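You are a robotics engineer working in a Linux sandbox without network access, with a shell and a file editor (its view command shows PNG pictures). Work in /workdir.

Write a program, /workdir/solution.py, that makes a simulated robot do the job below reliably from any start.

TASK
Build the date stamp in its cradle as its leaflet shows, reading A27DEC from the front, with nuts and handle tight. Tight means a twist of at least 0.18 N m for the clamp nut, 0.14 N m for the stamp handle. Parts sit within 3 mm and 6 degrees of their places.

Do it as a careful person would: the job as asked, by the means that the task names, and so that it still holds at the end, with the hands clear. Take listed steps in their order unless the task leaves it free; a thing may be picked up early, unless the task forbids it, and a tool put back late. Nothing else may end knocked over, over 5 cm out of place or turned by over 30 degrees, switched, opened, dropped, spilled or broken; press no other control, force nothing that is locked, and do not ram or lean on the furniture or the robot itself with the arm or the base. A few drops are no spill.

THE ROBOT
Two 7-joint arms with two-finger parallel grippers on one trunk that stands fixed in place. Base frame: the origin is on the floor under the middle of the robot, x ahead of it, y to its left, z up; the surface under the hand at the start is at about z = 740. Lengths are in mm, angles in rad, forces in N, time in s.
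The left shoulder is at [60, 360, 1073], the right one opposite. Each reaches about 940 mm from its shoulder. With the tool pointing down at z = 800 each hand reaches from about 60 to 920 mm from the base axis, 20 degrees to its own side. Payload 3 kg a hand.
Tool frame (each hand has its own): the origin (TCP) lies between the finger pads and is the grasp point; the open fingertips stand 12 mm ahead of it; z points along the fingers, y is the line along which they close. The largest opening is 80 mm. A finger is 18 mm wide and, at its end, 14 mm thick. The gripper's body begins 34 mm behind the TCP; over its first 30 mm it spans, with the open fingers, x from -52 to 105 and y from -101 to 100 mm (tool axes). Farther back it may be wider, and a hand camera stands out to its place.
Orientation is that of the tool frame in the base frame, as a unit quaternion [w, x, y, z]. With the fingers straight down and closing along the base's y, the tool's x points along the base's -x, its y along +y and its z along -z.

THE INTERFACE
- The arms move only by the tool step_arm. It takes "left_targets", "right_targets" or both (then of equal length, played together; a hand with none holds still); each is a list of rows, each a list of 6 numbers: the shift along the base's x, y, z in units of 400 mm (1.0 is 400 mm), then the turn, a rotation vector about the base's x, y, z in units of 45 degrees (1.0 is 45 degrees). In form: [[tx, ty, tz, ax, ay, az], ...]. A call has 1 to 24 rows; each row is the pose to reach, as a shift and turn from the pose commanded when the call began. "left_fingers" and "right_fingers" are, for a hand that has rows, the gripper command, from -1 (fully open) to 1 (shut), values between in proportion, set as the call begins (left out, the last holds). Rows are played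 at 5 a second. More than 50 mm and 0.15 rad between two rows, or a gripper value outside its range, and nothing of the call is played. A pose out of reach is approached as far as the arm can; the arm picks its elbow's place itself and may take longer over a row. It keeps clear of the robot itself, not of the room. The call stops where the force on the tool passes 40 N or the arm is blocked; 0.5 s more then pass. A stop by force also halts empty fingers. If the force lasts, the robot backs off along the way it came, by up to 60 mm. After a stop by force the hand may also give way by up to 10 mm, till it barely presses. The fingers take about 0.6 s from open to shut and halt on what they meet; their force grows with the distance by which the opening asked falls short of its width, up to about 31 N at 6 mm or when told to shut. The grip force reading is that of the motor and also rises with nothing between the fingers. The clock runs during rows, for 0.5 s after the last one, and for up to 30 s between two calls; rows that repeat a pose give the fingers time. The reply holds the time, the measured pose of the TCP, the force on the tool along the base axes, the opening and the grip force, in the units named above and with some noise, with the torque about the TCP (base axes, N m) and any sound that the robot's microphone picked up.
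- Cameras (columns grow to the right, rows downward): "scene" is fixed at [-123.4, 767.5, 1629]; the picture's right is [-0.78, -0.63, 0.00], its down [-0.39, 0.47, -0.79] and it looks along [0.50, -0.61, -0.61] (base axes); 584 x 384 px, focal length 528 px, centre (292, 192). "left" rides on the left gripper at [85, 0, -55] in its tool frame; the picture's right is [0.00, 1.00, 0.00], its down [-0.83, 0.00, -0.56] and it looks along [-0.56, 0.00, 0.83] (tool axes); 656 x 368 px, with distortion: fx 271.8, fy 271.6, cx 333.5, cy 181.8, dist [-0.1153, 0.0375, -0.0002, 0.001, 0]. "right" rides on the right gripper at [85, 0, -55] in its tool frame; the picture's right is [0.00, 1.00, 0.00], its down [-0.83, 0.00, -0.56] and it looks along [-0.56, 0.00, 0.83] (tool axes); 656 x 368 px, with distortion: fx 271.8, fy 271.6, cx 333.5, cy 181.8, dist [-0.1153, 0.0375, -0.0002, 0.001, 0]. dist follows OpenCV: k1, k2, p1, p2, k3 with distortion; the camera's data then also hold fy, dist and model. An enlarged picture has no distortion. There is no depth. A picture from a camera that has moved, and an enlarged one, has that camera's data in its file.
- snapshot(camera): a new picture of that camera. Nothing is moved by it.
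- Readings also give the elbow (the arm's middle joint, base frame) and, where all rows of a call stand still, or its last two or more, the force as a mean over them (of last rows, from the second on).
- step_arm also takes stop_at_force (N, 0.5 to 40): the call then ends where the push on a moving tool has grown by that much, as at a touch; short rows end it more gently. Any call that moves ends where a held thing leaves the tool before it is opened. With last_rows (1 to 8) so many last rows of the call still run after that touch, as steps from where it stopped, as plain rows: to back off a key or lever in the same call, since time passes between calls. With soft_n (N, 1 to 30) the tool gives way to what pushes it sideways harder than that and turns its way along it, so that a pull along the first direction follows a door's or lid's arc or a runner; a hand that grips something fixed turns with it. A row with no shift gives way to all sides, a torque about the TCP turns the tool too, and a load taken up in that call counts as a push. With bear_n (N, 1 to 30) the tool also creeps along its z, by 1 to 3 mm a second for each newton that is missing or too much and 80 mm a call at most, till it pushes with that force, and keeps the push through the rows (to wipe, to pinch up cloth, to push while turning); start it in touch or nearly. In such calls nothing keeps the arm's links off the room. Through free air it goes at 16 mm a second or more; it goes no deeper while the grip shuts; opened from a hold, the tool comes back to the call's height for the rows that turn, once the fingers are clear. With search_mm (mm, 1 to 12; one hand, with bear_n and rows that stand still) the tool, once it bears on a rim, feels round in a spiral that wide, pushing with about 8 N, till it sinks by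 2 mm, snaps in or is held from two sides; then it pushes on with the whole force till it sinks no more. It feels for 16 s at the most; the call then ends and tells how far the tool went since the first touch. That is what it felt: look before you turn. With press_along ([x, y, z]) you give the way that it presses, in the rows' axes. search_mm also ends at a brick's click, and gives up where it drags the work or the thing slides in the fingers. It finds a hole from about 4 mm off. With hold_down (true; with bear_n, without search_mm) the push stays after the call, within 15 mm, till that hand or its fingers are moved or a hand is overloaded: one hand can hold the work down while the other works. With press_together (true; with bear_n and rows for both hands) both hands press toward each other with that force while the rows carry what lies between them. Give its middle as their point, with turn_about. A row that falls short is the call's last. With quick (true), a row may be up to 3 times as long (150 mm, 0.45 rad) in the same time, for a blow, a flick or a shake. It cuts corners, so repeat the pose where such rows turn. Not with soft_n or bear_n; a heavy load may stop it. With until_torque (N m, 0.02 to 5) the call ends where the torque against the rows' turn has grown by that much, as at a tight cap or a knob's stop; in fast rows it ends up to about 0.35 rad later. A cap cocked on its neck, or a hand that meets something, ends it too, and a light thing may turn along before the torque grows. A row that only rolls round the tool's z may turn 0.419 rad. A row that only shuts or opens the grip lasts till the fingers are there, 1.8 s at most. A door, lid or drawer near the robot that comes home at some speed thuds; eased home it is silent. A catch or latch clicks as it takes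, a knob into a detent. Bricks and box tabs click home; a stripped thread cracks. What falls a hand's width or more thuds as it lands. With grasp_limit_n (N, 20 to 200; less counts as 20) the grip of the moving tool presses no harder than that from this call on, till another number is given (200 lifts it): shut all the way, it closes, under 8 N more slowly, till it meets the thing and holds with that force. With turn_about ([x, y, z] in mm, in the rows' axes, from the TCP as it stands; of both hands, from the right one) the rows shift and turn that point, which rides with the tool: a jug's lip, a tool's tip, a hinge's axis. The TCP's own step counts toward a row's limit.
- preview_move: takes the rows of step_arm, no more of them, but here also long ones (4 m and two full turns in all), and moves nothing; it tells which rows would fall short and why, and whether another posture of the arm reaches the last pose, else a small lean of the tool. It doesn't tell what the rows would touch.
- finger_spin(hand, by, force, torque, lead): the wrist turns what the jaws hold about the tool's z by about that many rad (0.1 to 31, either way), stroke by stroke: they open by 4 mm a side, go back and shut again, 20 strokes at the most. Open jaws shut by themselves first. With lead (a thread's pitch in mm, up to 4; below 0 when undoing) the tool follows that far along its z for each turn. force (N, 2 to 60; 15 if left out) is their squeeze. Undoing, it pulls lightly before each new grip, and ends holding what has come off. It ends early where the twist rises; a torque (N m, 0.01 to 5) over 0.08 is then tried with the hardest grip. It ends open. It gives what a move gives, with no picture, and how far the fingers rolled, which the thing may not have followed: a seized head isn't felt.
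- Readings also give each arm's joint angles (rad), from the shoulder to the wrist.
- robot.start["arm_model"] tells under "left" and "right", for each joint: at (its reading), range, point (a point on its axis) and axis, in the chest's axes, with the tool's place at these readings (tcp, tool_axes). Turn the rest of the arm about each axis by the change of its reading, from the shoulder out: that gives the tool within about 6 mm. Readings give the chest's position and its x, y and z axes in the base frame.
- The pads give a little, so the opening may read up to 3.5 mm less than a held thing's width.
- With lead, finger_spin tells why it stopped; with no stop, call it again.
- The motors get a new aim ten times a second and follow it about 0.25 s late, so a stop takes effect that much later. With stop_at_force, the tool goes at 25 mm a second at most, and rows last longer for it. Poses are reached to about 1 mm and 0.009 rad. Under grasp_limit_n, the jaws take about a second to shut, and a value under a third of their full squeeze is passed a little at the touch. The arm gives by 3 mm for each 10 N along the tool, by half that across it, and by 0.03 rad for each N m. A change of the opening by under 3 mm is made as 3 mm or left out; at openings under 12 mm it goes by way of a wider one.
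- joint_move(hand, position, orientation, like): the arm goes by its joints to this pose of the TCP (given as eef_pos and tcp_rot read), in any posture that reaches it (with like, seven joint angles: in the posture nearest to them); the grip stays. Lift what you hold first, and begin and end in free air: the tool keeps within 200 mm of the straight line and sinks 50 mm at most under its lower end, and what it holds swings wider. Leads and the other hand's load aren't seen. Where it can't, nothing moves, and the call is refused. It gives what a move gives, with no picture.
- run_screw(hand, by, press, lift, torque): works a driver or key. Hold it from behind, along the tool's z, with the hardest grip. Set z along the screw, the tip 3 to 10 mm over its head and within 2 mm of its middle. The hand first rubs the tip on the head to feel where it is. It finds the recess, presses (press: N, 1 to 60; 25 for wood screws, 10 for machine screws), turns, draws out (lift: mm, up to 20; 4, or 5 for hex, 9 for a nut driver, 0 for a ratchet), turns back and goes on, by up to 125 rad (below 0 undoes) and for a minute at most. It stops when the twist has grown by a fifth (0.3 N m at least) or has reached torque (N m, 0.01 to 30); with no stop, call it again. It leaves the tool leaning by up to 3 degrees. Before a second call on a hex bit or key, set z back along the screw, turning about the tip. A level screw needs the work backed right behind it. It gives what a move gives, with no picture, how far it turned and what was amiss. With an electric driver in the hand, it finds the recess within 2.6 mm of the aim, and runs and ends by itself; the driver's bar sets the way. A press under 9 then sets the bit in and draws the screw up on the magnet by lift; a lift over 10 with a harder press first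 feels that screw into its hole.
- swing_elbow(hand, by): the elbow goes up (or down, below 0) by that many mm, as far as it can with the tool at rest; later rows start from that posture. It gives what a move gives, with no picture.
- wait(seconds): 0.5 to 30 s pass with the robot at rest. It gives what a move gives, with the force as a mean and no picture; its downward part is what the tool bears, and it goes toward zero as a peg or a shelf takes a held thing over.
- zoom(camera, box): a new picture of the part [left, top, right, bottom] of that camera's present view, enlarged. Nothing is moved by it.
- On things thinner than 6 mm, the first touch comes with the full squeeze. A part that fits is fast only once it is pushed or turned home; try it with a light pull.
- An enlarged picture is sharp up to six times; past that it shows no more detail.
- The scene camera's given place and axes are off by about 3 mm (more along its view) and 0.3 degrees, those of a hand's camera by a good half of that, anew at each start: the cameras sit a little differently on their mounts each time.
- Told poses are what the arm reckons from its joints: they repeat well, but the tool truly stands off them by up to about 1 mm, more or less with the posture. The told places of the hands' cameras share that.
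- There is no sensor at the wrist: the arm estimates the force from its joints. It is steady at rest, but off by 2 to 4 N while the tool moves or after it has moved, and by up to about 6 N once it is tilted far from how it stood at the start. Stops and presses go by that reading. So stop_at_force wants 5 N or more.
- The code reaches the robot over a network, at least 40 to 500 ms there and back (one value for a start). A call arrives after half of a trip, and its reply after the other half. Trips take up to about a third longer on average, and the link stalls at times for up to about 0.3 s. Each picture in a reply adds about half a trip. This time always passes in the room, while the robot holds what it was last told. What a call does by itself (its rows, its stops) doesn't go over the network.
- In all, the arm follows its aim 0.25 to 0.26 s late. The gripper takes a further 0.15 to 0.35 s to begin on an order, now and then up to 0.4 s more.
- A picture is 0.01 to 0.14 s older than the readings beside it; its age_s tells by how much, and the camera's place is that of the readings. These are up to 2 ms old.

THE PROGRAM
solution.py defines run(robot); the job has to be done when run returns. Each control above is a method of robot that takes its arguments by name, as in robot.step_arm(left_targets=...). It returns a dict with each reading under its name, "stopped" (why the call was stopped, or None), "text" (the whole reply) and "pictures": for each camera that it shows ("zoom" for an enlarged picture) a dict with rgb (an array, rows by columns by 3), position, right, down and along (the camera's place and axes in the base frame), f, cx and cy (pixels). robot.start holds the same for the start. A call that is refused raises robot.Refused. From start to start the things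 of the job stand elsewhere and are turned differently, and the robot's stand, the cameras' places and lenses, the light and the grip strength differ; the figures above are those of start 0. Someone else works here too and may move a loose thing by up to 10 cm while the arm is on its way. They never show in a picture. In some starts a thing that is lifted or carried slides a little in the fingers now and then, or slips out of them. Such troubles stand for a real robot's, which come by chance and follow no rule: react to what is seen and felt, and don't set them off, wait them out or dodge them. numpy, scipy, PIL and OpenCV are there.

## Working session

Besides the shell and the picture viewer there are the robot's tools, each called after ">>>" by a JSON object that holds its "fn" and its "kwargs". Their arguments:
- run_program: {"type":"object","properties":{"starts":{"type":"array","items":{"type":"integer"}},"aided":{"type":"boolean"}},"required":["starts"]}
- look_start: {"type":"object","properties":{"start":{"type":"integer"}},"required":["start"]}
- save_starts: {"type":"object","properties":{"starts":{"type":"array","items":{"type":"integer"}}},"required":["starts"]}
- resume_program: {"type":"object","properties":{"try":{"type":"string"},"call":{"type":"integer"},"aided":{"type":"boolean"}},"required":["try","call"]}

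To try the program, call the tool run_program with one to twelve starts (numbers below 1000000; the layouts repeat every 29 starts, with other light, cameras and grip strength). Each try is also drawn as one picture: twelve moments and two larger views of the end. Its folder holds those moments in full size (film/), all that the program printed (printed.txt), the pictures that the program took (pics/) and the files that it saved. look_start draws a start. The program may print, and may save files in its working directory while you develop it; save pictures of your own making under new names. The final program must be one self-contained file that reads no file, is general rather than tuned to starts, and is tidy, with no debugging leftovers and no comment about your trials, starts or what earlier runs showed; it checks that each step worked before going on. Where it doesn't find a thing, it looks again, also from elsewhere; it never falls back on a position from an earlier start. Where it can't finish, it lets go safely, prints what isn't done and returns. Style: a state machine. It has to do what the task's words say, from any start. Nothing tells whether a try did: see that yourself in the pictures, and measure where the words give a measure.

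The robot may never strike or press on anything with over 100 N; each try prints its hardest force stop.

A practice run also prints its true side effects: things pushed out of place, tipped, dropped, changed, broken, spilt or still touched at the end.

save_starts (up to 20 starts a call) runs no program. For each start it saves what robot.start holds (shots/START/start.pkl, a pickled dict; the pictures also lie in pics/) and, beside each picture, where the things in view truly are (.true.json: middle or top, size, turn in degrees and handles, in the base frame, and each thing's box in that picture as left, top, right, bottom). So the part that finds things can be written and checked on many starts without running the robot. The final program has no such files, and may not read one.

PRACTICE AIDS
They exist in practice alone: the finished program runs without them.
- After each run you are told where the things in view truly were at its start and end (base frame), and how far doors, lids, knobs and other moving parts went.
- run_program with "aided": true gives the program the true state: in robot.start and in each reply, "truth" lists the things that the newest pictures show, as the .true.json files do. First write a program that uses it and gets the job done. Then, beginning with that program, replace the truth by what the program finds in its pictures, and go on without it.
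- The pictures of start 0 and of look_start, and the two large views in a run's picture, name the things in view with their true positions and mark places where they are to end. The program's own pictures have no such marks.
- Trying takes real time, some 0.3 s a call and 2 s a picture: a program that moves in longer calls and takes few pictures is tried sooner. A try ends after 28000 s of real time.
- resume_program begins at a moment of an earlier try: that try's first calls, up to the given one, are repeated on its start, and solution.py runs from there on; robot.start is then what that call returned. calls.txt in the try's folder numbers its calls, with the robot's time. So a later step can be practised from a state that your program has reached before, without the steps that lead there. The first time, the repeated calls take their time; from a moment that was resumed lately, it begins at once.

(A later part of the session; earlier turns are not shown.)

```bash
cd /workdir && ls -la . src dev && cat src/a_geometry.py
```

```text
.:
total 40
drwxr-xr-x  8 agent agent 4096 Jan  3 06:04 .
drwxr-xr-x 22 root  root  4096 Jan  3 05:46 ..
drwxr-xr-x  2 agent agent 4096 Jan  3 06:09 dev
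drwxr-xr-x  2 agent agent 4096 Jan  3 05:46 pics
drwxr-xr-x 18 agent agent 4096 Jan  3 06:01 runs
drwxr-xr-x 31 agent agent 4096 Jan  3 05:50 shots
-rw-r--r--  1 agent agent 3593 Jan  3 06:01 solution.py
drwxr-xr-x  2 agent agent 4096 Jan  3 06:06 src
drwxr-xr-x  3 agent agent 4096 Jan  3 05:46 start0

dev:
total 8904
drwxr-xr-x 2 agent agent    4096 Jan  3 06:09 .
drwxr-xr-x 8 agent agent    4096 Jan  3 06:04 ..
-rw-r--r-- 1 agent agent     564 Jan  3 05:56 c1.py
-rw-r--r-- 1 agent agent     220 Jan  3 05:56 c2.py
-rw-r--r-- 1 agent agent     577 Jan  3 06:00 c3.py
-rw-r--r-- 1 agent agent     694 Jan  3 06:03 c4.py
-rw-r--r-- 1 agent agent     967 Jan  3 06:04 cal0.pkl
-rw-r--r-- 1 agent agent    3105 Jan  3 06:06 env.py
-rw-r--r-- 1 agent agent    1277 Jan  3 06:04 g1.py
-rw-r--r-- 1 agent agent    1777 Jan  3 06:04 g2.py
-rw-r--r-- 1 agent agent     767 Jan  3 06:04 g3.py
-rw-r--r-- 1 agent agent    1336 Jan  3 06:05 g4.py
-rw-r--r-- 1 agent agent    2736 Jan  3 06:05 g5.py
-rw-r--r-- 1 agent agent 2765354 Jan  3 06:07 glyphs.pkl
-rw-r--r-- 1 agent agent    2767 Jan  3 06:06 k1.py
-rw-r--r-- 1 agent agent     869 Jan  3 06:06 k2.py
-rw-r--r-- 1 agent agent    1381 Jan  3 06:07 k3.py
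-rw-r--r-- 1 agent agent    1112 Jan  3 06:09 k4.py
-rw-r--r-- 1 agent agent    2098 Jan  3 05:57 lib0.py
-rw-r--r-- 1 agent agent  863850 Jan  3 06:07 m.png
-rw-r--r-- 1 agent agent 2476911 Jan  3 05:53 m2.png
-rw-r--r-- 1 agent agent 2917180 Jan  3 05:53 m3.png
-rw-r--r-- 1 agent agent    1104 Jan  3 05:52 mont.py
-rw-r--r-- 1 agent agent     626 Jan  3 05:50 truth.py
-rw-r--r-- 1 agent agent     886 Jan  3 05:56 vis0.py

src:
total 36
drwxr-xr-x 2 agent agent 4096 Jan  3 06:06 .
drwxr-xr-x 8 agent agent 4096 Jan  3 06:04 ..
-rw-r--r-- 1 agent agent 5527 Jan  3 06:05 a_geometry.py
-rw-r--r-- 1 agent agent 6054 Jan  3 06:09 b_models.py
-rw-r--r-- 1 agent agent 9430 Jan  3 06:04 c_fitting.py
import itertools

import cv2
import numpy as np
from scipy import ndimage
from scipy.spatial import ConvexHull
from scipy.spatial.transform import Rotation

# ---------------------------------------------------------------------------
# Poses are 4 x 4 matrices; lengths are in mm and angles in rad.
# ---------------------------------------------------------------------------

X, Y, Z = np.eye(3)
DEG = np.pi / 180
norm = np.linalg.norm


def unit(v):
    v = np.asarray(v, float)
    return v / np.maximum(norm(v, axis=-1, keepdims=True), 1e-12)


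def shift(*offset):
    pose = np.eye(4)
    pose[:3, 3] = np.ravel(offset)
    return pose


def turn(rotvec):
    pose = np.eye(4)
    pose[:3, :3] = cv2.Rodrigues(np.asarray(rotvec, float))[0]
    return pose


def inverse(pose):
    out = np.eye(4)
    out[:3, :3] = pose[:3, :3].T
    out[:3, 3] = -pose[:3, 3] @ pose[:3, :3]
    return out


def apply(pose, points):
    return np.asarray(points, float) @ pose[:3, :3].T + pose[:3, 3]


def attitude(pose):
    """The pose without its shift."""
    return shift(-pose[:3, 3]) @ pose


def turn_between(a, b):
    """Rotation vector, in base axes, that takes pose a to pose b."""
    return Rotation.from_matrix(b[:3, :3] @ a[:3, :3].T).as_rotvec()


def moved(pose, step):
    """The pose shifted by step[:3] and turned about its own origin by step[3:]."""
    return shift(pose[:3, 3] + step[:3]) @ turn(step[3:]) @ attitude(pose)


def step_between(a, b):
    return np.r_[b[:3, 3] - a[:3, 3], turn_between(a, b)]


def heading(v):
    return np.arctan2(v[1], v[0])


def wrap(angle):
    return (angle + np.pi) % (2 * np.pi) - np.pi


def box(xs, ys, zs):
    return np.array(list(itertools.product(xs, ys, zs)), float)


def ring(radius, z, sides=24, x=0.0, y=0.0):
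    a = np.arange(sides) * 2 * np.pi / sides
    return np.c_[x + radius * np.cos(a), y + radius * np.sin(a), np.full(sides, float(z))]


def lathe(profile, sides=24, x=0.0, y=0.0):
    return np.vstack([ring(radius, z, sides, x, y) for radius, z in profile])


class Shape:
    """A rigid body made of coloured convex pieces, and of rims drawn on their faces."""

    def __init__(self, pieces, rims=(), spacing=1.5):
        self.pieces = pieces
        self.colours = np.array([colour for _, colour in pieces] + ['none'])
        self.corners = np.vstack([points for points, _ in pieces] + list(rims))
        self.planes, edges, first = [], [], 0
        for points, _ in pieces:
            hull = ConvexHull(points)
            faces = hull.equations
            self.planes.append(faces[np.unique(faces.round(3) + 0.0, axis=0, return_index=True)[1]])
            for i, j in zip(*np.nonzero(hull.neighbors > np.arange(len(faces))[:, None])):
                if faces[i, :3] @ faces[hull.neighbors[i, j], :3] < 0.9995:
                    edges.append((*(first + np.delete(hull.simplices[i], j)), False))
            first += len(points)
        for rim in rims:
            edges += [(first + i, first + (i + 1) % len(rim), True) for i in range(len(rim))]
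            first += len(rim)
        samples = []
        for number, (a, b, drawn) in enumerate(edges):
            count = max(1, int(norm(self.corners[a] - self.corners[b]) / spacing))
            samples += [(a, b, number, drawn, (k + 0.5) / count) for k in range(count)]
        self.samples = samples = np.array(samples)
        a, b = self.corners[samples[:, 0].astype(int)], self.corners[samples[:, 1].astype(int)]
        self.points = a + (b - a) * samples[:, 4:]
        self.tangents = unit(b - a)
        self.edge_of = samples[:, 2].astype(int)
        self.drawn = samples[:, 3] > 0
        self.middle = (self.corners.min(0) + self.corners.max(0)) / 2
        self.radius = norm(self.corners - self.middle, axis=1).max()

    def cast(self, eye, rays):
        """Distance, face normal and piece (-1 for none) where unit rays first hit."""
        distance = np.full(len(rays), 1e6)
        normal, piece = np.zeros((len(rays), 3)), np.full(len(rays), -1)
        for k, planes in enumerate(self.planes):
            slope = rays @ planes[:, :3].T
            slope[slope == 0] = 1e-12
            t = -(planes[:, :3] @ eye + planes[:, 3]) / slope
            entries = np.where(slope < 0, t, -np.inf)
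            near = entries.max(1)
            hit = (near < np.where(slope > 0, t, np.inf).min(1)) & (near > 0) & (near < distance)
            distance[hit], piece[hit] = near[hit], k
            normal[hit] = planes[entries[hit].argmax(1), :3]
        return distance, normal, piece

    def visible_edges(self, eye):
        """Which edge samples show as an edge from a point in the body's frame."""
        rays = self.points - eye
        depth = norm(rays, axis=1)
        aside = 0.04 * unit(np.cross(rays, self.tangents))
        d1, n1, p1 = self.cast(eye, unit(rays + aside))
        d2, n2, p2 = self.cast(eye, unit(rays - aside))
        in_front = np.abs(np.minimum(d1, d2) - depth) < 0.9
        differs = ((self.colours[p1] != self.colours[p2]) | ((n1 * n2).sum(1) < 0.75)
                   | (np.abs(d1 - d2) > 4))
        across = norm(np.cross(unit(rays), self.tangents), axis=1) > 0.25
        modelled = (self.colours[p1] != 'vague') & (self.colours[p2] != 'vague')
        return in_front & (differs | self.drawn) & across & modelled

    def clearance(self, points):
        """Lower bound of each point's distance from the body; negative inside."""
        return np.min([(points @ p[:, :3].T + p[:, 3]).max(1) for p in self.planes], axis=0)
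```

```bash
cd /workdir && cat src/b_models.py src/c_fitting.py
```

```text
# ---------------------------------------------------------------------------
# The parts. Each one's origin is the middle of its underside, with z up;
# x runs along the stamp from left to right as it is read.
# ---------------------------------------------------------------------------

TEXT = 'A27DEC'
SLOT_PITCH = 19.5
STUD_X = 73.0
POCKET_Z = 20.8      # underside of the frame, over the underside of the cradle
TYPE_Z = -4.0        # underside of a set type, over the underside of the frame
TYPE_HEIGHT = 32.0
FRAME_HEIGHT = 16.0
FRAME_STUD_TOP = 44.0
COVER_Z = TYPE_Z + TYPE_HEIGHT
COVER_THICKNESS = 6.0
COVER_STUD_TOP = 16.6
NUT_HEIGHT = 18.0
LEAFLET_LEAN = 124.0

# Colour of each type, and the strokes of the character on its top.
GLYPHS = {
    'A': ('red', [[(-5.2, -6), (0, 6), (5.2, -6)], [(-3, -1.9), (3, -1.9)]]),
    'B': ('red', [[(-3.6, 0), (1, 0), (3.4, -1.6), (3.4, -4.2), (1, -5.6), (-3.6, -5.6),
                   (-3.6, 5.7), (0.5, 5.7), (2.3, 4.3), (2.3, 1.8), (0.5, 0)]]),
    '2': ('white', [[(-3, 4.5), (-1, 5.7), (1.2, 4.8), (2.2, 2.5), (1.2, -0.5), (-2.6, -5.6),
                     (3.4, -5.6)]]),
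    '3': ('white', [[(-2.4, 5.2), (0, 5.8), (2.2, 4.3), (2, 2), (-0.5, 0), (2.3, -1.6),
                     (2.1, -4.3), (-0.3, -5.6), (-2.6, -4.8)]]),
    '4': ('white', [[(2, -5.6), (2, 5.7), (-3.4, -1.4), (3.7, -1.4)]]),
    '7': ('white', [[(-3.6, 5.8), (2.6, 5.8), (-2.3, -5.3)]]),
    'C': ('blue', [[(5, 4.8), (2, 5.8), (-1.5, 5.2), (-4.2, 2.7), (-4.9, 0), (-4.2, -2.7),
                    (-1.5, -5.2), (2, -5.8), (5, -4.8)]]),
    'D': ('blue', [[(-5, 5.7), (0, 5.7), (3.5, 4), (5, 0), (3.5, -4), (0, -5.7), (-5, -5.7),
                    (-5, 5.7)]]),
    'E': ('blue', [[(3, 5.7), (-2.9, 5.7), (-2.9, -5.7), (3, -5.7)], [(-2.9, 0), (2.8, 0)]]),
}


def cradle_shape():
    def wall(xs, ys, top_xs, top_ys):
        return np.vstack([box(xs, ys, (11, 25.3)), box(top_xs, top_ys, (31,))]), 'green'

    pieces = [(box((-114.5, 114.5), (-41.7, 41.7), (1.5, 12)), 'green')]
    for s in (-1, 1):
        xs = (s * 64.2, s * 86.7)
        pieces.append((box(xs, (-20.5, 20.5), (11, POCKET_Z)), 'green'))
        pieces.append(wall((s * 86.7, s * 94.2), (-27, 27), (s * 88.6, s * 94.2), (-27, 27)))
        for t in (-1, 1):
            pieces.append(wall(xs, (t * 20.5, t * 27), xs, (t * 22.4, t * 27)))
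            pieces.append((lathe([(3.5, 11), (3.5, 14.2)], 12, s * 106.2, t * 33), 'stud'))
    return Shape(pieces, spacing=2.0)


def frame_shape():
    def bar(xs, ys, top_xs, top_ys):
        return np.vstack([box(xs, ys, (0, 13.5)), box(top_xs, top_ys, (FRAME_HEIGHT,))]), 'steel'

    pieces, inner = [], (-12.4, 12.4)
    for s in (-1, 1):
        pieces.append(bar((-86, 86), (s * 12.4, s * 20), (-86, 86), (s * 13.2, s * 20)))
        pieces.append(bar((s * 57.2, s * 86), inner, (s * 57.9, s * 86), inner))
        pieces.append((lathe([(4, 15), (4, 43), (3, FRAME_STUD_TOP)], 16, s * STUD_X), 'stud'))
    for x in np.arange(-2, 3) * SLOT_PITCH:
        pieces.append(bar((x - 1.25, x + 1.25), inner, (x - 0.65, x + 0.65), inner))
    return Shape(pieces)


def type_shape(colour):
    return Shape([(box((-7.95, 7.95), (-11.87, 11.87), (7.2, 31.8)), colour),
                  (box((-7.1, 7.1), (-8.7, 8.7), (0, 7.2)), 'black')], spacing=0.9)


def nut_shape():
    return Shape([(lathe([(13.35, 5.4), (13.35, NUT_HEIGHT)], 12), 'black'),
                  (lathe([(8.1, 0), (8.1, 5.4)]), 'black')],
                 [ring(4.3, NUT_HEIGHT), ring(4.3, 0)], spacing=0.9)


def handle_shape():
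    return Shape([(lathe([(11.25, 0), (11.25, 12)]), 'brass'),
                  (lathe([(11, 12), (7.5, 23)]), 'red'),
                  (lathe([(7.5, 23), (9.1, 36)]), 'red'),
                  (lathe([(9.1, 36), (16.75, 47.8), (16.75, 66), (8, 73)]), 'red')],
                 [ring(4, 0)], spacing=1.4)


def cover_shape():
    return Shape([(box((-86, 86), (-18, 18), (0, COVER_THICKNESS)), 'clear'),
                  (lathe([(3, COVER_THICKNESS), (3, COVER_STUD_TOP)], 16), 'stud')],
                 [ring(4.8, COVER_THICKNESS, 16, x) for x in (-STUD_X, STUD_X)])


def rest_shape():
    bars = [box((s * 45, s * 55), (-26, 26), (0, 12)) for s in (-1, 1)]
    return Shape([(points, 'wood') for points in bars + [box((-45, 45), (-4, 4), (0, 5))]])


def leaflet_shape():
    """The leaflet on its stand, with its origin in the middle of its lower edge."""
    return Shape([(np.vstack([box((-210, 210), (0, 193), (0,)),
                              box((-210, 210), (LEAFLET_LEAN,), (265,))]), 'white')], spacing=6)


def glyph_picture(strokes):
    """A character drawn on 14 x 20 mm, at 2 px per mm."""
    canvas = np.zeros((200, 140), np.uint8)
    lines = [np.int32(np.multiply(stroke, (10, -10)) + (70, 100)) for stroke in strokes]
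    cv2.polylines(canvas, lines, False, 255, 27)
    return cv2.resize(canvas, (28, 40), interpolation=cv2.INTER_AREA).astype(np.float32)


def finger_shape():
    """A finger in tool axes, its pad's face at y = 0."""
    def tip(ys):
        return np.vstack([box((-8.62, 8.62), ys, (-6.2, 8.42)), box((-6.5, 6.5), ys, (11.02,))])

    shank = np.vstack([box((-8.62, 8.62), (8.13, 15.7), (-6.2,)),
                       box((-10.74, 10.74), (16.44, 24.15), (-22,))])
    return Shape([(tip((-0.3, 3)), 'vague'), (tip((3, 9.45)), 'black'),
                  (tip((9.45, 14.4)), 'white'), (shank, 'white'),
                  (box((-11.5, 11.5), (12, 28), (-40, -21)), 'vague')], spacing=0.6)


CRADLE, FRAME, COVER = cradle_shape(), frame_shape(), cover_shape()
NUT, HANDLE, FINGER = nut_shape(), handle_shape(), finger_shape()
REST, LEAFLET = rest_shape(), leaflet_shape()
HOLDERS = [Shape([(box((-x, x), (-28, 28), (0, 18)), 'wood')], spacing=3) for x in (100, 80)]
TYPES = {colour: type_shape(colour) for colour in ('red', 'white', 'blue')}
GLYPH_PICTURES = {glyph: glyph_picture(strokes) for glyph, (_, strokes) in GLYPHS.items()}


def fingers_at(tool, opening):
    return [(FINGER, tool @ turn(Z * a) @ shift(0, opening / 2, 0)) for a in (0, np.pi)]


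# ---------------------------------------------------------------------------
# Pictures, and fitting a body's edges to them
# ---------------------------------------------------------------------------

def sample(image, uv, border=cv2.BORDER_REPLICATE):
    """Bilinear values of an image at a 2-D array of pixel positions."""
    return cv2.remap(image, uv.astype(np.float32), None, cv2.INTER_LINEAR, borderMode=border)


def camera_pose(picture):
    u, _, vt = np.linalg.svd(np.c_[picture['right'], picture['down'], picture['along']])
    pose = shift(picture['position'])
    pose[:3, :3] = u @ vt
    return pose


class View:
    """An undistorted picture with its camera; blockers are (shape, pose) pairs in the way."""

    def __init__(self, picture, pose, blockers=()):
        self.rgb = picture['rgb']
        self.pose = pose
        self.eye = pose[:3, 3]
        self.f = picture['f']
        self.centre = np.array([picture['cx'], picture['cy']]) - 0.5
        self.size = np.array(self.rgb.shape[1::-1])
        self.blockers = list(blockers)
        self.tone = cv2.GaussianBlur(np.log(self.rgb.astype(np.float32) + 40), (0, 0), 0.7)
        self.light = cv2.GaussianBlur(self.rgb.astype(np.float32), (0, 0), 0.7)
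        self.grain = 1.5 * np.median(norm(self.tone[::3, 2:] - self.tone[::3, :-2], axis=2)) / 2

    def project(self, points):
        local = (np.asarray(points) - self.eye) @ self.pose[:3, :3]
        return local[..., :2] / np.maximum(local[..., 2:], 1.0) * self.f + self.centre

    def rays(self, uv):
        flat = (np.asarray(uv) - self.centre) / self.f
        return unit(np.concatenate([flat, np.ones_like(flat[..., :1])], -1) @ self.pose[:3, :3].T)

    def on_level(self, uv, z):
        rays = self.rays(uv)
        return self.eye + rays * ((z - self.eye[2]) / np.minimum(rays[..., 2:], -0.02))

    def inside(self, uv, margin=3):
        return ((uv >= margin) & (uv < self.size - 1 - margin)).all(-1)

    def scale(self, point):
        """Pixels per mm at a point."""
        return self.f / max((point - self.eye) @ self.pose[:3, 2], 1.0)

    def shows(self, points, margin=3):
        seen = self.inside(self.project(points), margin)
        for shape, pose in self.blockers:
            back = inverse(pose)
            eye = apply(back, self.eye)
            rays = apply(back, points) - eye
            seen &= shape.cast(eye, unit(rays))[0] > norm(rays, axis=1) - 0.5
        return seen


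class Outline:
    """The edge samples of a body that one view shows."""

    def __init__(self, shape, pose, view, most=900):
        index = np.flatnonzero(shape.visible_edges(apply(inverse(pose), view.eye)))
        index = index[view.shows(apply(pose, shape.points[index]))]
        self.index = index[::len(index) // most + 1]
        self.points, self.tangents = shape.points[self.index], shape.tangents[self.index]
        self.edge_of = shape.edge_of[self.index]
        self.view = view

    def pixels(self, pose):
        """Picture positions of the samples and the directions across their edges."""
        uv = self.view.project(apply(pose, self.points))
        along = unit(self.view.project(apply(pose, self.points + 0.1 * self.tangents)) - uv)
        return uv, along[:, ::-1] * [1, -1]

    def steps(self, image, uv, across, reach):
        """Size of the picture's change across each edge, at offsets of -reach to reach px."""
        offsets = np.arange(-reach - 1, reach + 2)[None, :, None]
        line = uv[:, None] + offsets * across[:, None]
        along = across[:, None, ::-1] * [1, -1]
        profile = sum(sample(image, line + k * along) for k in (-3, -1.5, 0, 1.5, 3)) / 5
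        change = (profile[:, 2:] - profile[:, :-2]) / 2
        same = (self.edge_of[1:] == self.edge_of[:-1]) & (norm(uv[1:] - uv[:-1], axis=1) < 25)
        total, count = change.copy(), np.ones(len(uv))
        for here, there in ((np.s_[1:], np.s_[:-1]), (np.s_[:-1], np.s_[1:])):
            total[here] += change[there] * same[:, None, None]
            count[here] += same
        return norm(total, axis=2) / count[:, None]

    def ridges(self, uv, across, reach):
        """Edge evidence of 0 to 1 at the offsets where the change peaks."""
        size = self.steps(self.view.tone, uv, across, reach + 2)
        peak = size >= ndimage.maximum_filter1d(size, 5, axis=1)
        excess = np.maximum(size - 0.5 * self.view.grain, 0)
        return (peak * excess / (excess + 0.012 + self.view.grain))[:, 2:-2]

    def match(self, pose, reach):
        """Nearby picture edges: their positions, directions and strengths."""
        uv, across = self.pixels(pose)
        offsets = np.arange(-reach, reach + 1)
        ridges = self.ridges(uv, across, reach)
        best = (ridges * np.exp(-0.5 * (offsets / (0.8 * reach)) ** 2)).argmax(1)
        uv = uv + across * offsets[best, None]
        size = self.steps(self.view.light, uv, across, 2)
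        weight = np.maximum(size - 0.4 * size[:, 1:4].max(1, keepdims=True), 1e-9)
        fine = np.clip(weight @ np.arange(-2, 3) / weight.sum(1), -1, 1)
        return uv + across * fine[:, None], across, ridges[np.arange(len(uv)), best]

    def misses(self, pose, found, across):
        return ((self.view.project(apply(pose, self.points)) - found) * across).sum(1)

    def slopes(self, pose, freedom, across):
        """Pixels that the samples move across their edges for each row of freedom."""
        uv = self.view.project(apply(pose, self.points))
        return np.transpose([self.misses(moved(pose, row * 1e-3), uv, across) * 1e3
                             for row in freedom])


def outlines(shape, pose, views, most=900):
    found = [Outline(shape, pose, view, most) for view in views]
    return [outline for outline in found if len(outline.points) > 5]


def freedom(shifts, turns=(0, 0, 0), axes=np.eye(4)):
    """Rows of pose changes, each as large as its expected error (mm, degrees)."""
    rows = np.diag(np.r_[shifts, np.multiply(turns, DEG)])
    rows = np.hstack([rows[:, :3] @ axes[:3, :3].T, rows[:, 3:] @ axes[:3, :3].T])
    return rows[norm(rows, axis=1) > 0]


def search(shape, pose, views, free, trials=500):
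    """Coarse fit: a shrinking random search for the pose whose edges best meet the pictures'."""
    random = np.random.default_rng(0)
    for spread in (1.0, 0.3):
        tables = []
        for outline in outlines(shape, pose, views, 300):
            uv, across = outline.pixels(pose)
            slopes = outline.slopes(pose, free * spread, across)
            typical = np.percentile(norm(slopes, axis=1), 75)
            reach = int(np.clip(2.5 * typical, 5, 90))
            tables.append((outline.ridges(uv, across, reach), slopes, reach, typical))
        if not tables:
            break
        best = np.zeros((1, len(free)))
        for width in (1.0, 0.5, 0.25, 0.12, 0.06):
            tries = best[random.integers(len(best), size=trials)]
            tries = np.vstack([best, tries + width * random.normal(size=tries.shape)])
            score = np.zeros(len(tries))
            for ridges, slopes, reach, typical in tables:
                slack = max(1.0, 0.3 * width * typical)
                half = min(int(2 * slack), reach)
                bell = -0.25 * (np.arange(-half, half + 1) / slack) ** 2
                table = ndimage.grey_dilation(ridges, structure=bell[None], mode='constant')
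                table[:, [0, -1]] = 0
                at = np.clip(np.rint(tries @ slopes.T).astype(int) + reach, 0, 2 * reach)
                score += table[np.arange(len(table)), at].mean(1) / len(tables)
            best = tries[np.argsort(0.004 * (tries ** 2).sum(1) - score)[:12]]
        pose = moved(pose, best[0] @ free * spread)
    return pose


def refine(shape, pose, views, free, reaches=(5, 3, 2), prior=None):
    """Fine fit by robust least squares, held lightly to the prior pose."""
    done = np.zeros(len(free))
    if prior is not None:
        done = np.linalg.lstsq(free.T, step_between(prior, pose), rcond=None)[0]
    for reach in reaches:
        matches = [(o, *o.match(pose, reach)) for o in outlines(shape, pose, views)]
        if not matches:
            break
        slopes = np.vstack([o.slopes(pose, free, across) for o, _, across, _ in matches])
        strength = np.concatenate([m[3] for m in matches])
        for _ in range(4):
            miss = np.concatenate([o.misses(pose, uv, across) for o, uv, across, _ in matches])
            weighted = slopes.T * (0.1 * strength ** 2 / (1 + (miss / (0.35 * reach)) ** 2))
            step = -np.linalg.solve(weighted @ slopes + np.eye(len(free)), weighted @ miss + done)
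            done += step
            pose = moved(pose, step @ free)
    return pose


def support(shape, pose, views):
    """How well the pictures' edges bear out a pose, from 0 to 1."""
    scores = []
    for outline in outlines(shape, pose, views):
        slack = max(1.2, 0.3 * outline.view.scale(apply(pose, shape.middle)))
        uv, across, strength = outline.match(pose, int(2 * slack + 0.5))
        scores.append(strength * np.exp(-0.5 * (outline.misses(pose, uv, across) / slack) ** 2))
    return float(np.concatenate(scores).mean()) if scores else 0.0


def fit(shape, pose, views, free):
    """The best pose near a guess, and its support."""
    found = refine(shape, search(shape, pose, views, free), views, free, prior=pose)
    return found, support(shape, found, views)
```

```bash
cd /workdir && cat dev/env.py dev/lib0.py dev/truth.py dev/mont.py solution.py
```

```text
import glob,pickle,sys,time
sys.path.insert(0,'/workdir/dev')
from mont import mont
for _f in sorted(glob.glob('/workdir/src/*.py')): exec(compile(open(_f).read(),_f,'exec'))
np.set_printoptions(suppress=True,precision=2,linewidth=170)
from scipy.optimize import least_squares
def draw(view,items,up=2,crop=False):
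    im=cv2.resize(view.rgb[...,::-1],None,fx=up,fy=up,interpolation=cv2.INTER_CUBIC)
    im=np.clip(im*min(3,230/np.percentile(im,99.5)),0,255).astype(np.uint8); al=[]
    for shape,pose in items:
        o=Outline(shape,pose,view,3000)
        for u in (view.project(apply(pose,o.points))+.5)*up-.5:
            al.append(u); x,y=np.rint(u).astype(int); im[y:y+(2 if up>1 else 1),x:x+(2 if up>1 else 1)]=(255,0,255)
    if crop and al:
        lo=np.maximum(np.min(al,0)-30,0).astype(int); hi=(np.max(al,0)+30).astype(int); im=im[lo[1]:hi[1],lo[0]:hi[0]]
    return im
def told_tool(r,h):
    q=r[h+'_tcp_rot']; T=shift(r[h+'_eef_pos']); T[:3,:3]=Rotation.from_quat([*q[1:],q[0]]).as_matrix(); return T
def ortho(view,T,w,h,res):
    a,b=np.meshgrid((np.arange(w)-(w-1)/2)*res,-(np.arange(h)-(h-1)/2)*res)
    return sample(view.rgb,view.project(apply(T,np.dstack([a,b,0*a]))),cv2.BORDER_CONSTANT)[...,::-1].copy()
def pts(shape,corners,idx):
    s=shape.samples[idx]; a=corners[s[:,0].astype(int)]; b=corners[s[:,1].astype(int)]
    return a+(b-a)*s[:,4:]
def corners_of(m): return np.vstack([p for p,_ in m[0]]+list(m[1]))
def measure(make,par,fixed,poses,views,free,reaches=(6,4,3,2,2),spacing=1.5,sig=1.):
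    """fit shape parameters, each view with its own small pose change"""
    par=dict(par); names=[k for k in par if k not in fixed]; par0=dict(par); nf=len(free); x=np.zeros(len(names)+nf*len(views))
    def un(x):
        p=dict(par0); p.update({k:par0[k]+x[i] for i,k in enumerate(names)})
        return p,[moved(T,x[len(names)+nf*i:][:nf]@free) for i,T in enumerate(poses)]
    for reach in reaches:
        par,P=un(x); sh=Shape(*make(**par),spacing=spacing)
        M=[]
        for T,v in zip(P,views):
            o=Outline(sh,T,v,1500); M.append((o,*o.match(T,reach)))
        def res(x):
            p,P=un(x); c=corners_of(make(**p)); r=[]
            for T,(o,uv,ac,w) in zip(P,M):
                e=((o.view.project(apply(T,pts(sh,c,o.index)))-uv)*ac).sum(1); s=.35*reach
                r.append(w*np.sign(e)*s*np.sqrt(np.log1p((e/s)**2)))
            return np.r_[np.concatenate(r),x[:len(names)]/sig,x[len(names):]*2]
        s=least_squares(res,x,method='lm',max_nfev=8*(len(x)+1),diff_step=None); x=s.x
    par,P=un(x); sh=Shape(*make(**par),spacing=spacing)
    sd=np.sqrt(np.diag(np.linalg.inv(s.jac.T@s.jac)))
    print(' '.join('%s=%.2f(%.2f)'%(k,par[k],sd[i]) for i,k in enumerate(names)))
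    print('support',np.array([support(sh,T,[v]) for T,v in zip(P,views)]))
    return sh,P,par
SV=[1,3,5,7,8,10,16,17,18,21,22,26]
def load(s): return pickle.load(open(f'/workdir/runs/007_start{s}/sv.pkl','rb'))
GL={'letter a':'A','letter b':'B','letter c':'C','letter d':'D','letter e':'E','figure two':'2','figure three':'3','figure four':'4','figure seven':'7'}
import numpy as np, pickle, cv2
from scipy.spatial.transform import Rotation as Rot
def Rq(q): return Rot.from_quat([q[1],q[2],q[3],q[0]]).as_matrix()
DOWN=np.diag([-1.,1,-1])
def Rz(a): return Rot.from_rotvec([0,0,a]).as_matrix()
def Ry(a): return Rot.from_rotvec([0,a,0]).as_matrix()
def Rx(a): return Rot.from_rotvec([a,0,0]).as_matrix()
D=np.radians
class B:
    def __init__(s,robot): s.r=robot; s.last=robot.start; s.n=0
    def pose(s,h): return np.array(s.last[h+'_eef_pos']),Rq(s.last[h+'_tcp_rot'])
    def go(s,h,p,R,fingers=None,step=40,astep=.13,hold=1,**kw):
        for _ in range(5):
            p0,R0=s.pose(h)
            d=np.array(p,float)-p0; w=Rot.from_matrix(R@R0.T).as_rotvec()
            n=max(1,int(np.ceil(max(np.linalg.norm(d)/step,np.linalg.norm(w)/astep))))
            m=min(n,24-hold)
            rows=[list(np.r_[d/400,w/D(45)]*(i+1)/n) for i in range(m)]
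            rows+=[rows[-1]]*hold
            a={h+'_targets':[[float(x) for x in r] for r in rows]}
            if fingers is not None: a[h+'_fingers']=fingers
            s.last=s.r.step_arm(**a,**kw)
            if m==n or s.last['stopped']: break
        return s.last
    def save(s,name,rep):
        pickle.dump(rep,open(name+'.pkl','wb'))
    def cam(s,h):
        p,R=s.pose(h)
        c=dict(s.r.start['pictures'][h]) if h in s.r.start['pictures'] else dict(f=271.8,fy=271.6,cx=333.5,cy=181.8,dist=np.array([-0.1153,0.0375,-0.0002,0.001,0]))
        c['position']=p+R@[85,0,-55]; c['right']=R@[0,1,0]; c['down']=R@[-.827,0,-.562]; c['along']=R@[-.562,0,.827]
        return c
    def zoom(s,h,P,size):
        c=s.cam(h); d=np.array(P)-c['position']
        x,y,z=d@c['right'],d@c['down'],d@c['along']; x/=z;y/=z
        r2=x*x+y*y; k=1+c['dist'][0]*r2+c['dist'][1]*r2*r2
        u,v=c['cx']+c['f']*x*k,c['cy']+c['f']*y*k
        w=size/2*c['f']/z; hh=w*368/656
        r=s.r.zoom(camera=h,box=[int(max(0,u-w)),int(max(0,v-hh)),int(min(656,u+w)),int(min(368,v+hh))])
        pass
        return r
def tcp_for(P,R,dist):
    return np.array(P)-R@(np.array([85,0,-55])+dist*np.array([-.562,0,.827]))
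import json,glob,pickle
def things(s):
    out={}
    for f in glob.glob(f'/workdir/shots/{s}/pics/*.true.json'):
        for t in json.load(open(f))['things']:
            out[(t['name'],tuple(t['centre']))]=t
    return list(out.values())
if __name__=='__main__':
    for s in range(29):
        d=pickle.load(open(f'/workdir/shots/{s}/start.pkl','rb'))
        print('start',s,d['left_eef_pos'],d['left_tcp_rot'],d['right_eef_pos'],d['right_tcp_rot'],d['chest position'])
        for t in sorted(things(s),key=lambda t:t['name']):
            print('   ',t['name'],t['centre'],t['size'],t['yaw'],t['tilt'],t['foot_top_z'])
import cv2,glob,numpy as np,sys
def mont(fs,cols=2,flip=True,gain=None,out='/workdir/dev/m.png',size=(656,368)):
    ims=[]
    for f in fs:
        im=cv2.imread(f) if isinstance(f,str) else f
        h,w=im.shape[:2]; k=min(size[0]/w,size[1]/h)
        im=cv2.resize(im,(int(w*k),int(h*k)),interpolation=cv2.INTER_AREA)
        if flip: im=im[::-1,::-1]
        g=gain or min(4,230/np.percentile(im,99.5))
        im=np.clip(im.astype(float)*g,0,255).astype(np.uint8)
        o=np.zeros((size[1],size[0],3),np.uint8); o[:im.shape[0],:im.shape[1]]=im
        if isinstance(f,str): cv2.putText(o,f.split('/')[-1][:-4],(4,14),0,.45,(0,255,255),1)
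        ims.append(o)
    while len(ims)%cols: ims.append(ims[0]*0)
    cv2.imwrite(out,np.vstack([np.hstack(ims[i:i+cols]) for i in range(0,len(ims),cols)]))
if __name__=='__main__':
    d=sys.argv[1]; a,b=int(sys.argv[2]),int(sys.argv[3])
    fs=[f for f in sorted(glob.glob(d+'/pics/*.png')) if a<=int(f.split('/')[-1].split('_')[0])<=b]
    mont(fs,int(sys.argv[4]) if len(sys.argv)>4 else 2,out=sys.argv[5] if len(sys.argv)>5 else '/workdir/dev/m.png')
import numpy as np, pickle, cv2
from scipy.spatial.transform import Rotation as Rot
def Rq(q): return Rot.from_quat([q[1],q[2],q[3],q[0]]).as_matrix()
DOWN=np.diag([-1.,1,-1])
def Rz(a): return Rot.from_rotvec([0,0,a]).as_matrix()
def Ry(a): return Rot.from_rotvec([0,a,0]).as_matrix()
def Rx(a): return Rot.from_rotvec([a,0,0]).as_matrix()
D=np.radians
class B:
    def __init__(s,robot): s.r=robot; s.last=robot.start; s.n=0
    def pose(s,h): return np.array(s.last[h+'_eef_pos']),Rq(s.last[h+'_tcp_rot'])
    def go(s,h,p,R,fingers=None,step=40,astep=.13,hold=1,**kw):
        for _ in range(5):
            p0,R0=s.pose(h)
            d=np.array(p,float)-p0; w=Rot.from_matrix(R@R0.T).as_rotvec()
            n=max(1,int(np.ceil(max(np.linalg.norm(d)/step,np.linalg.norm(w)/astep))))
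            m=min(n,24-hold)
            rows=[list(np.r_[d/400,w/D(45)]*(i+1)/n) for i in range(m)]
            rows+=[rows[-1]]*hold
            a={h+'_targets':[[float(x) for x in r] for r in rows]}
            if fingers is not None: a[h+'_fingers']=fingers
            s.last=s.r.step_arm(**a,**kw)
            if m==n or s.last['stopped']: break
        return s.last
    def save(s,name,rep):
        pickle.dump(rep,open(name+'.pkl','wb'))
    def cam(s,h):
        p,R=s.pose(h)
        c=dict(s.r.start['pictures'][h]) if h in s.r.start['pictures'] else dict(f=271.8,fy=271.6,cx=333.5,cy=181.8,dist=np.array([-0.1153,0.0375,-0.0002,0.001,0]))
        c['position']=p+R@[85,0,-55]; c['right']=R@[0,1,0]; c['down']=R@[-.827,0,-.562]; c['along']=R@[-.562,0,.827]
        return c
    def zoom(s,h,P,size):
        c=s.cam(h); d=np.array(P)-c['position']
        x,y,z=d@c['right'],d@c['down'],d@c['along']; x/=z;y/=z
        r2=x*x+y*y; k=1+c['dist'][0]*r2+c['dist'][1]*r2*r2
        u,v=c['cx']+c['f']*x*k,c['cy']+c['f']*y*k
        w=size/2*c['f']/z; hh=w*368/656
        r=s.r.zoom(camera=h,box=[int(max(0,u-w)),int(max(0,v-hh)),int(min(656,u+w)),int(min(368,v+hh))])
        pass
        return r
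def tcp_for(P,R,dist):
    return np.array(P)-R@(np.array([85,0,-55])+dist*np.array([-.562,0,.827]))
def run(robot):
    b=B(robot); out=[]; known={}; done=set()
    def note(r):
        for t in r.get('truth') or []: known[(t['name'],tuple(t['centre']))]=t
    note(robot.start)
    def keep(h,tag,z):
        note(z); out.append(dict(h=h,tag=tag,r={k:v for k,v in b.last.items() if k!='pictures'},c=z['pictures']['zoom']))
    for (x,z,tilt),(yl,yr) in (((540,1040,20),(370,-160)),((540,1040,20),(110,-430)),((680,1060,5),(110,-430)),((680,1060,5),(370,-160))):
        order=(('left',yl),('right',yr)) if yl>200 else (('right',yr),('left',yl))
        for h,y in order: b.go(h,[x,y,z],Ry(D(tilt))@DOWN,hold=3)
        for h,y in order:
            zz=robot.zoom(camera=h,box=[115,5,552,250]); keep(h,'survey',zz)
            c=zz['pictures']['zoom']
            if x<600 and abs(y)<200:
                p,R=b.pose(h)
                for s in (-1,1): keep(h,'finger',b.zoom(h,p+R@[0,s*48,0],65))
            for k,t in list(known.items()):
                if 'holder' in k[0] or 'rest' in k[0] or 'leaflet' in k[0] or (k in done and 'cover' not in k[0]): continue
                d=np.array(t['centre'])-c['position']; u=d@c['right']/(d@c['along'])*c['f']+c['cx']; v=d@c['down']/(d@c['along'])*c['f']+c['cy']
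                m=40 if 'cover' in k[0] else 130
                if m<u<656-m and 25<v<345:
                    done.add(k); keep(h,k[0],b.zoom(h,t['centre'],350 if max(t['size'])>100 else 170 if max(t['size'])>50 else 140))
    b.save('sv',dict(shots=out,truth=list(known.values())))
```

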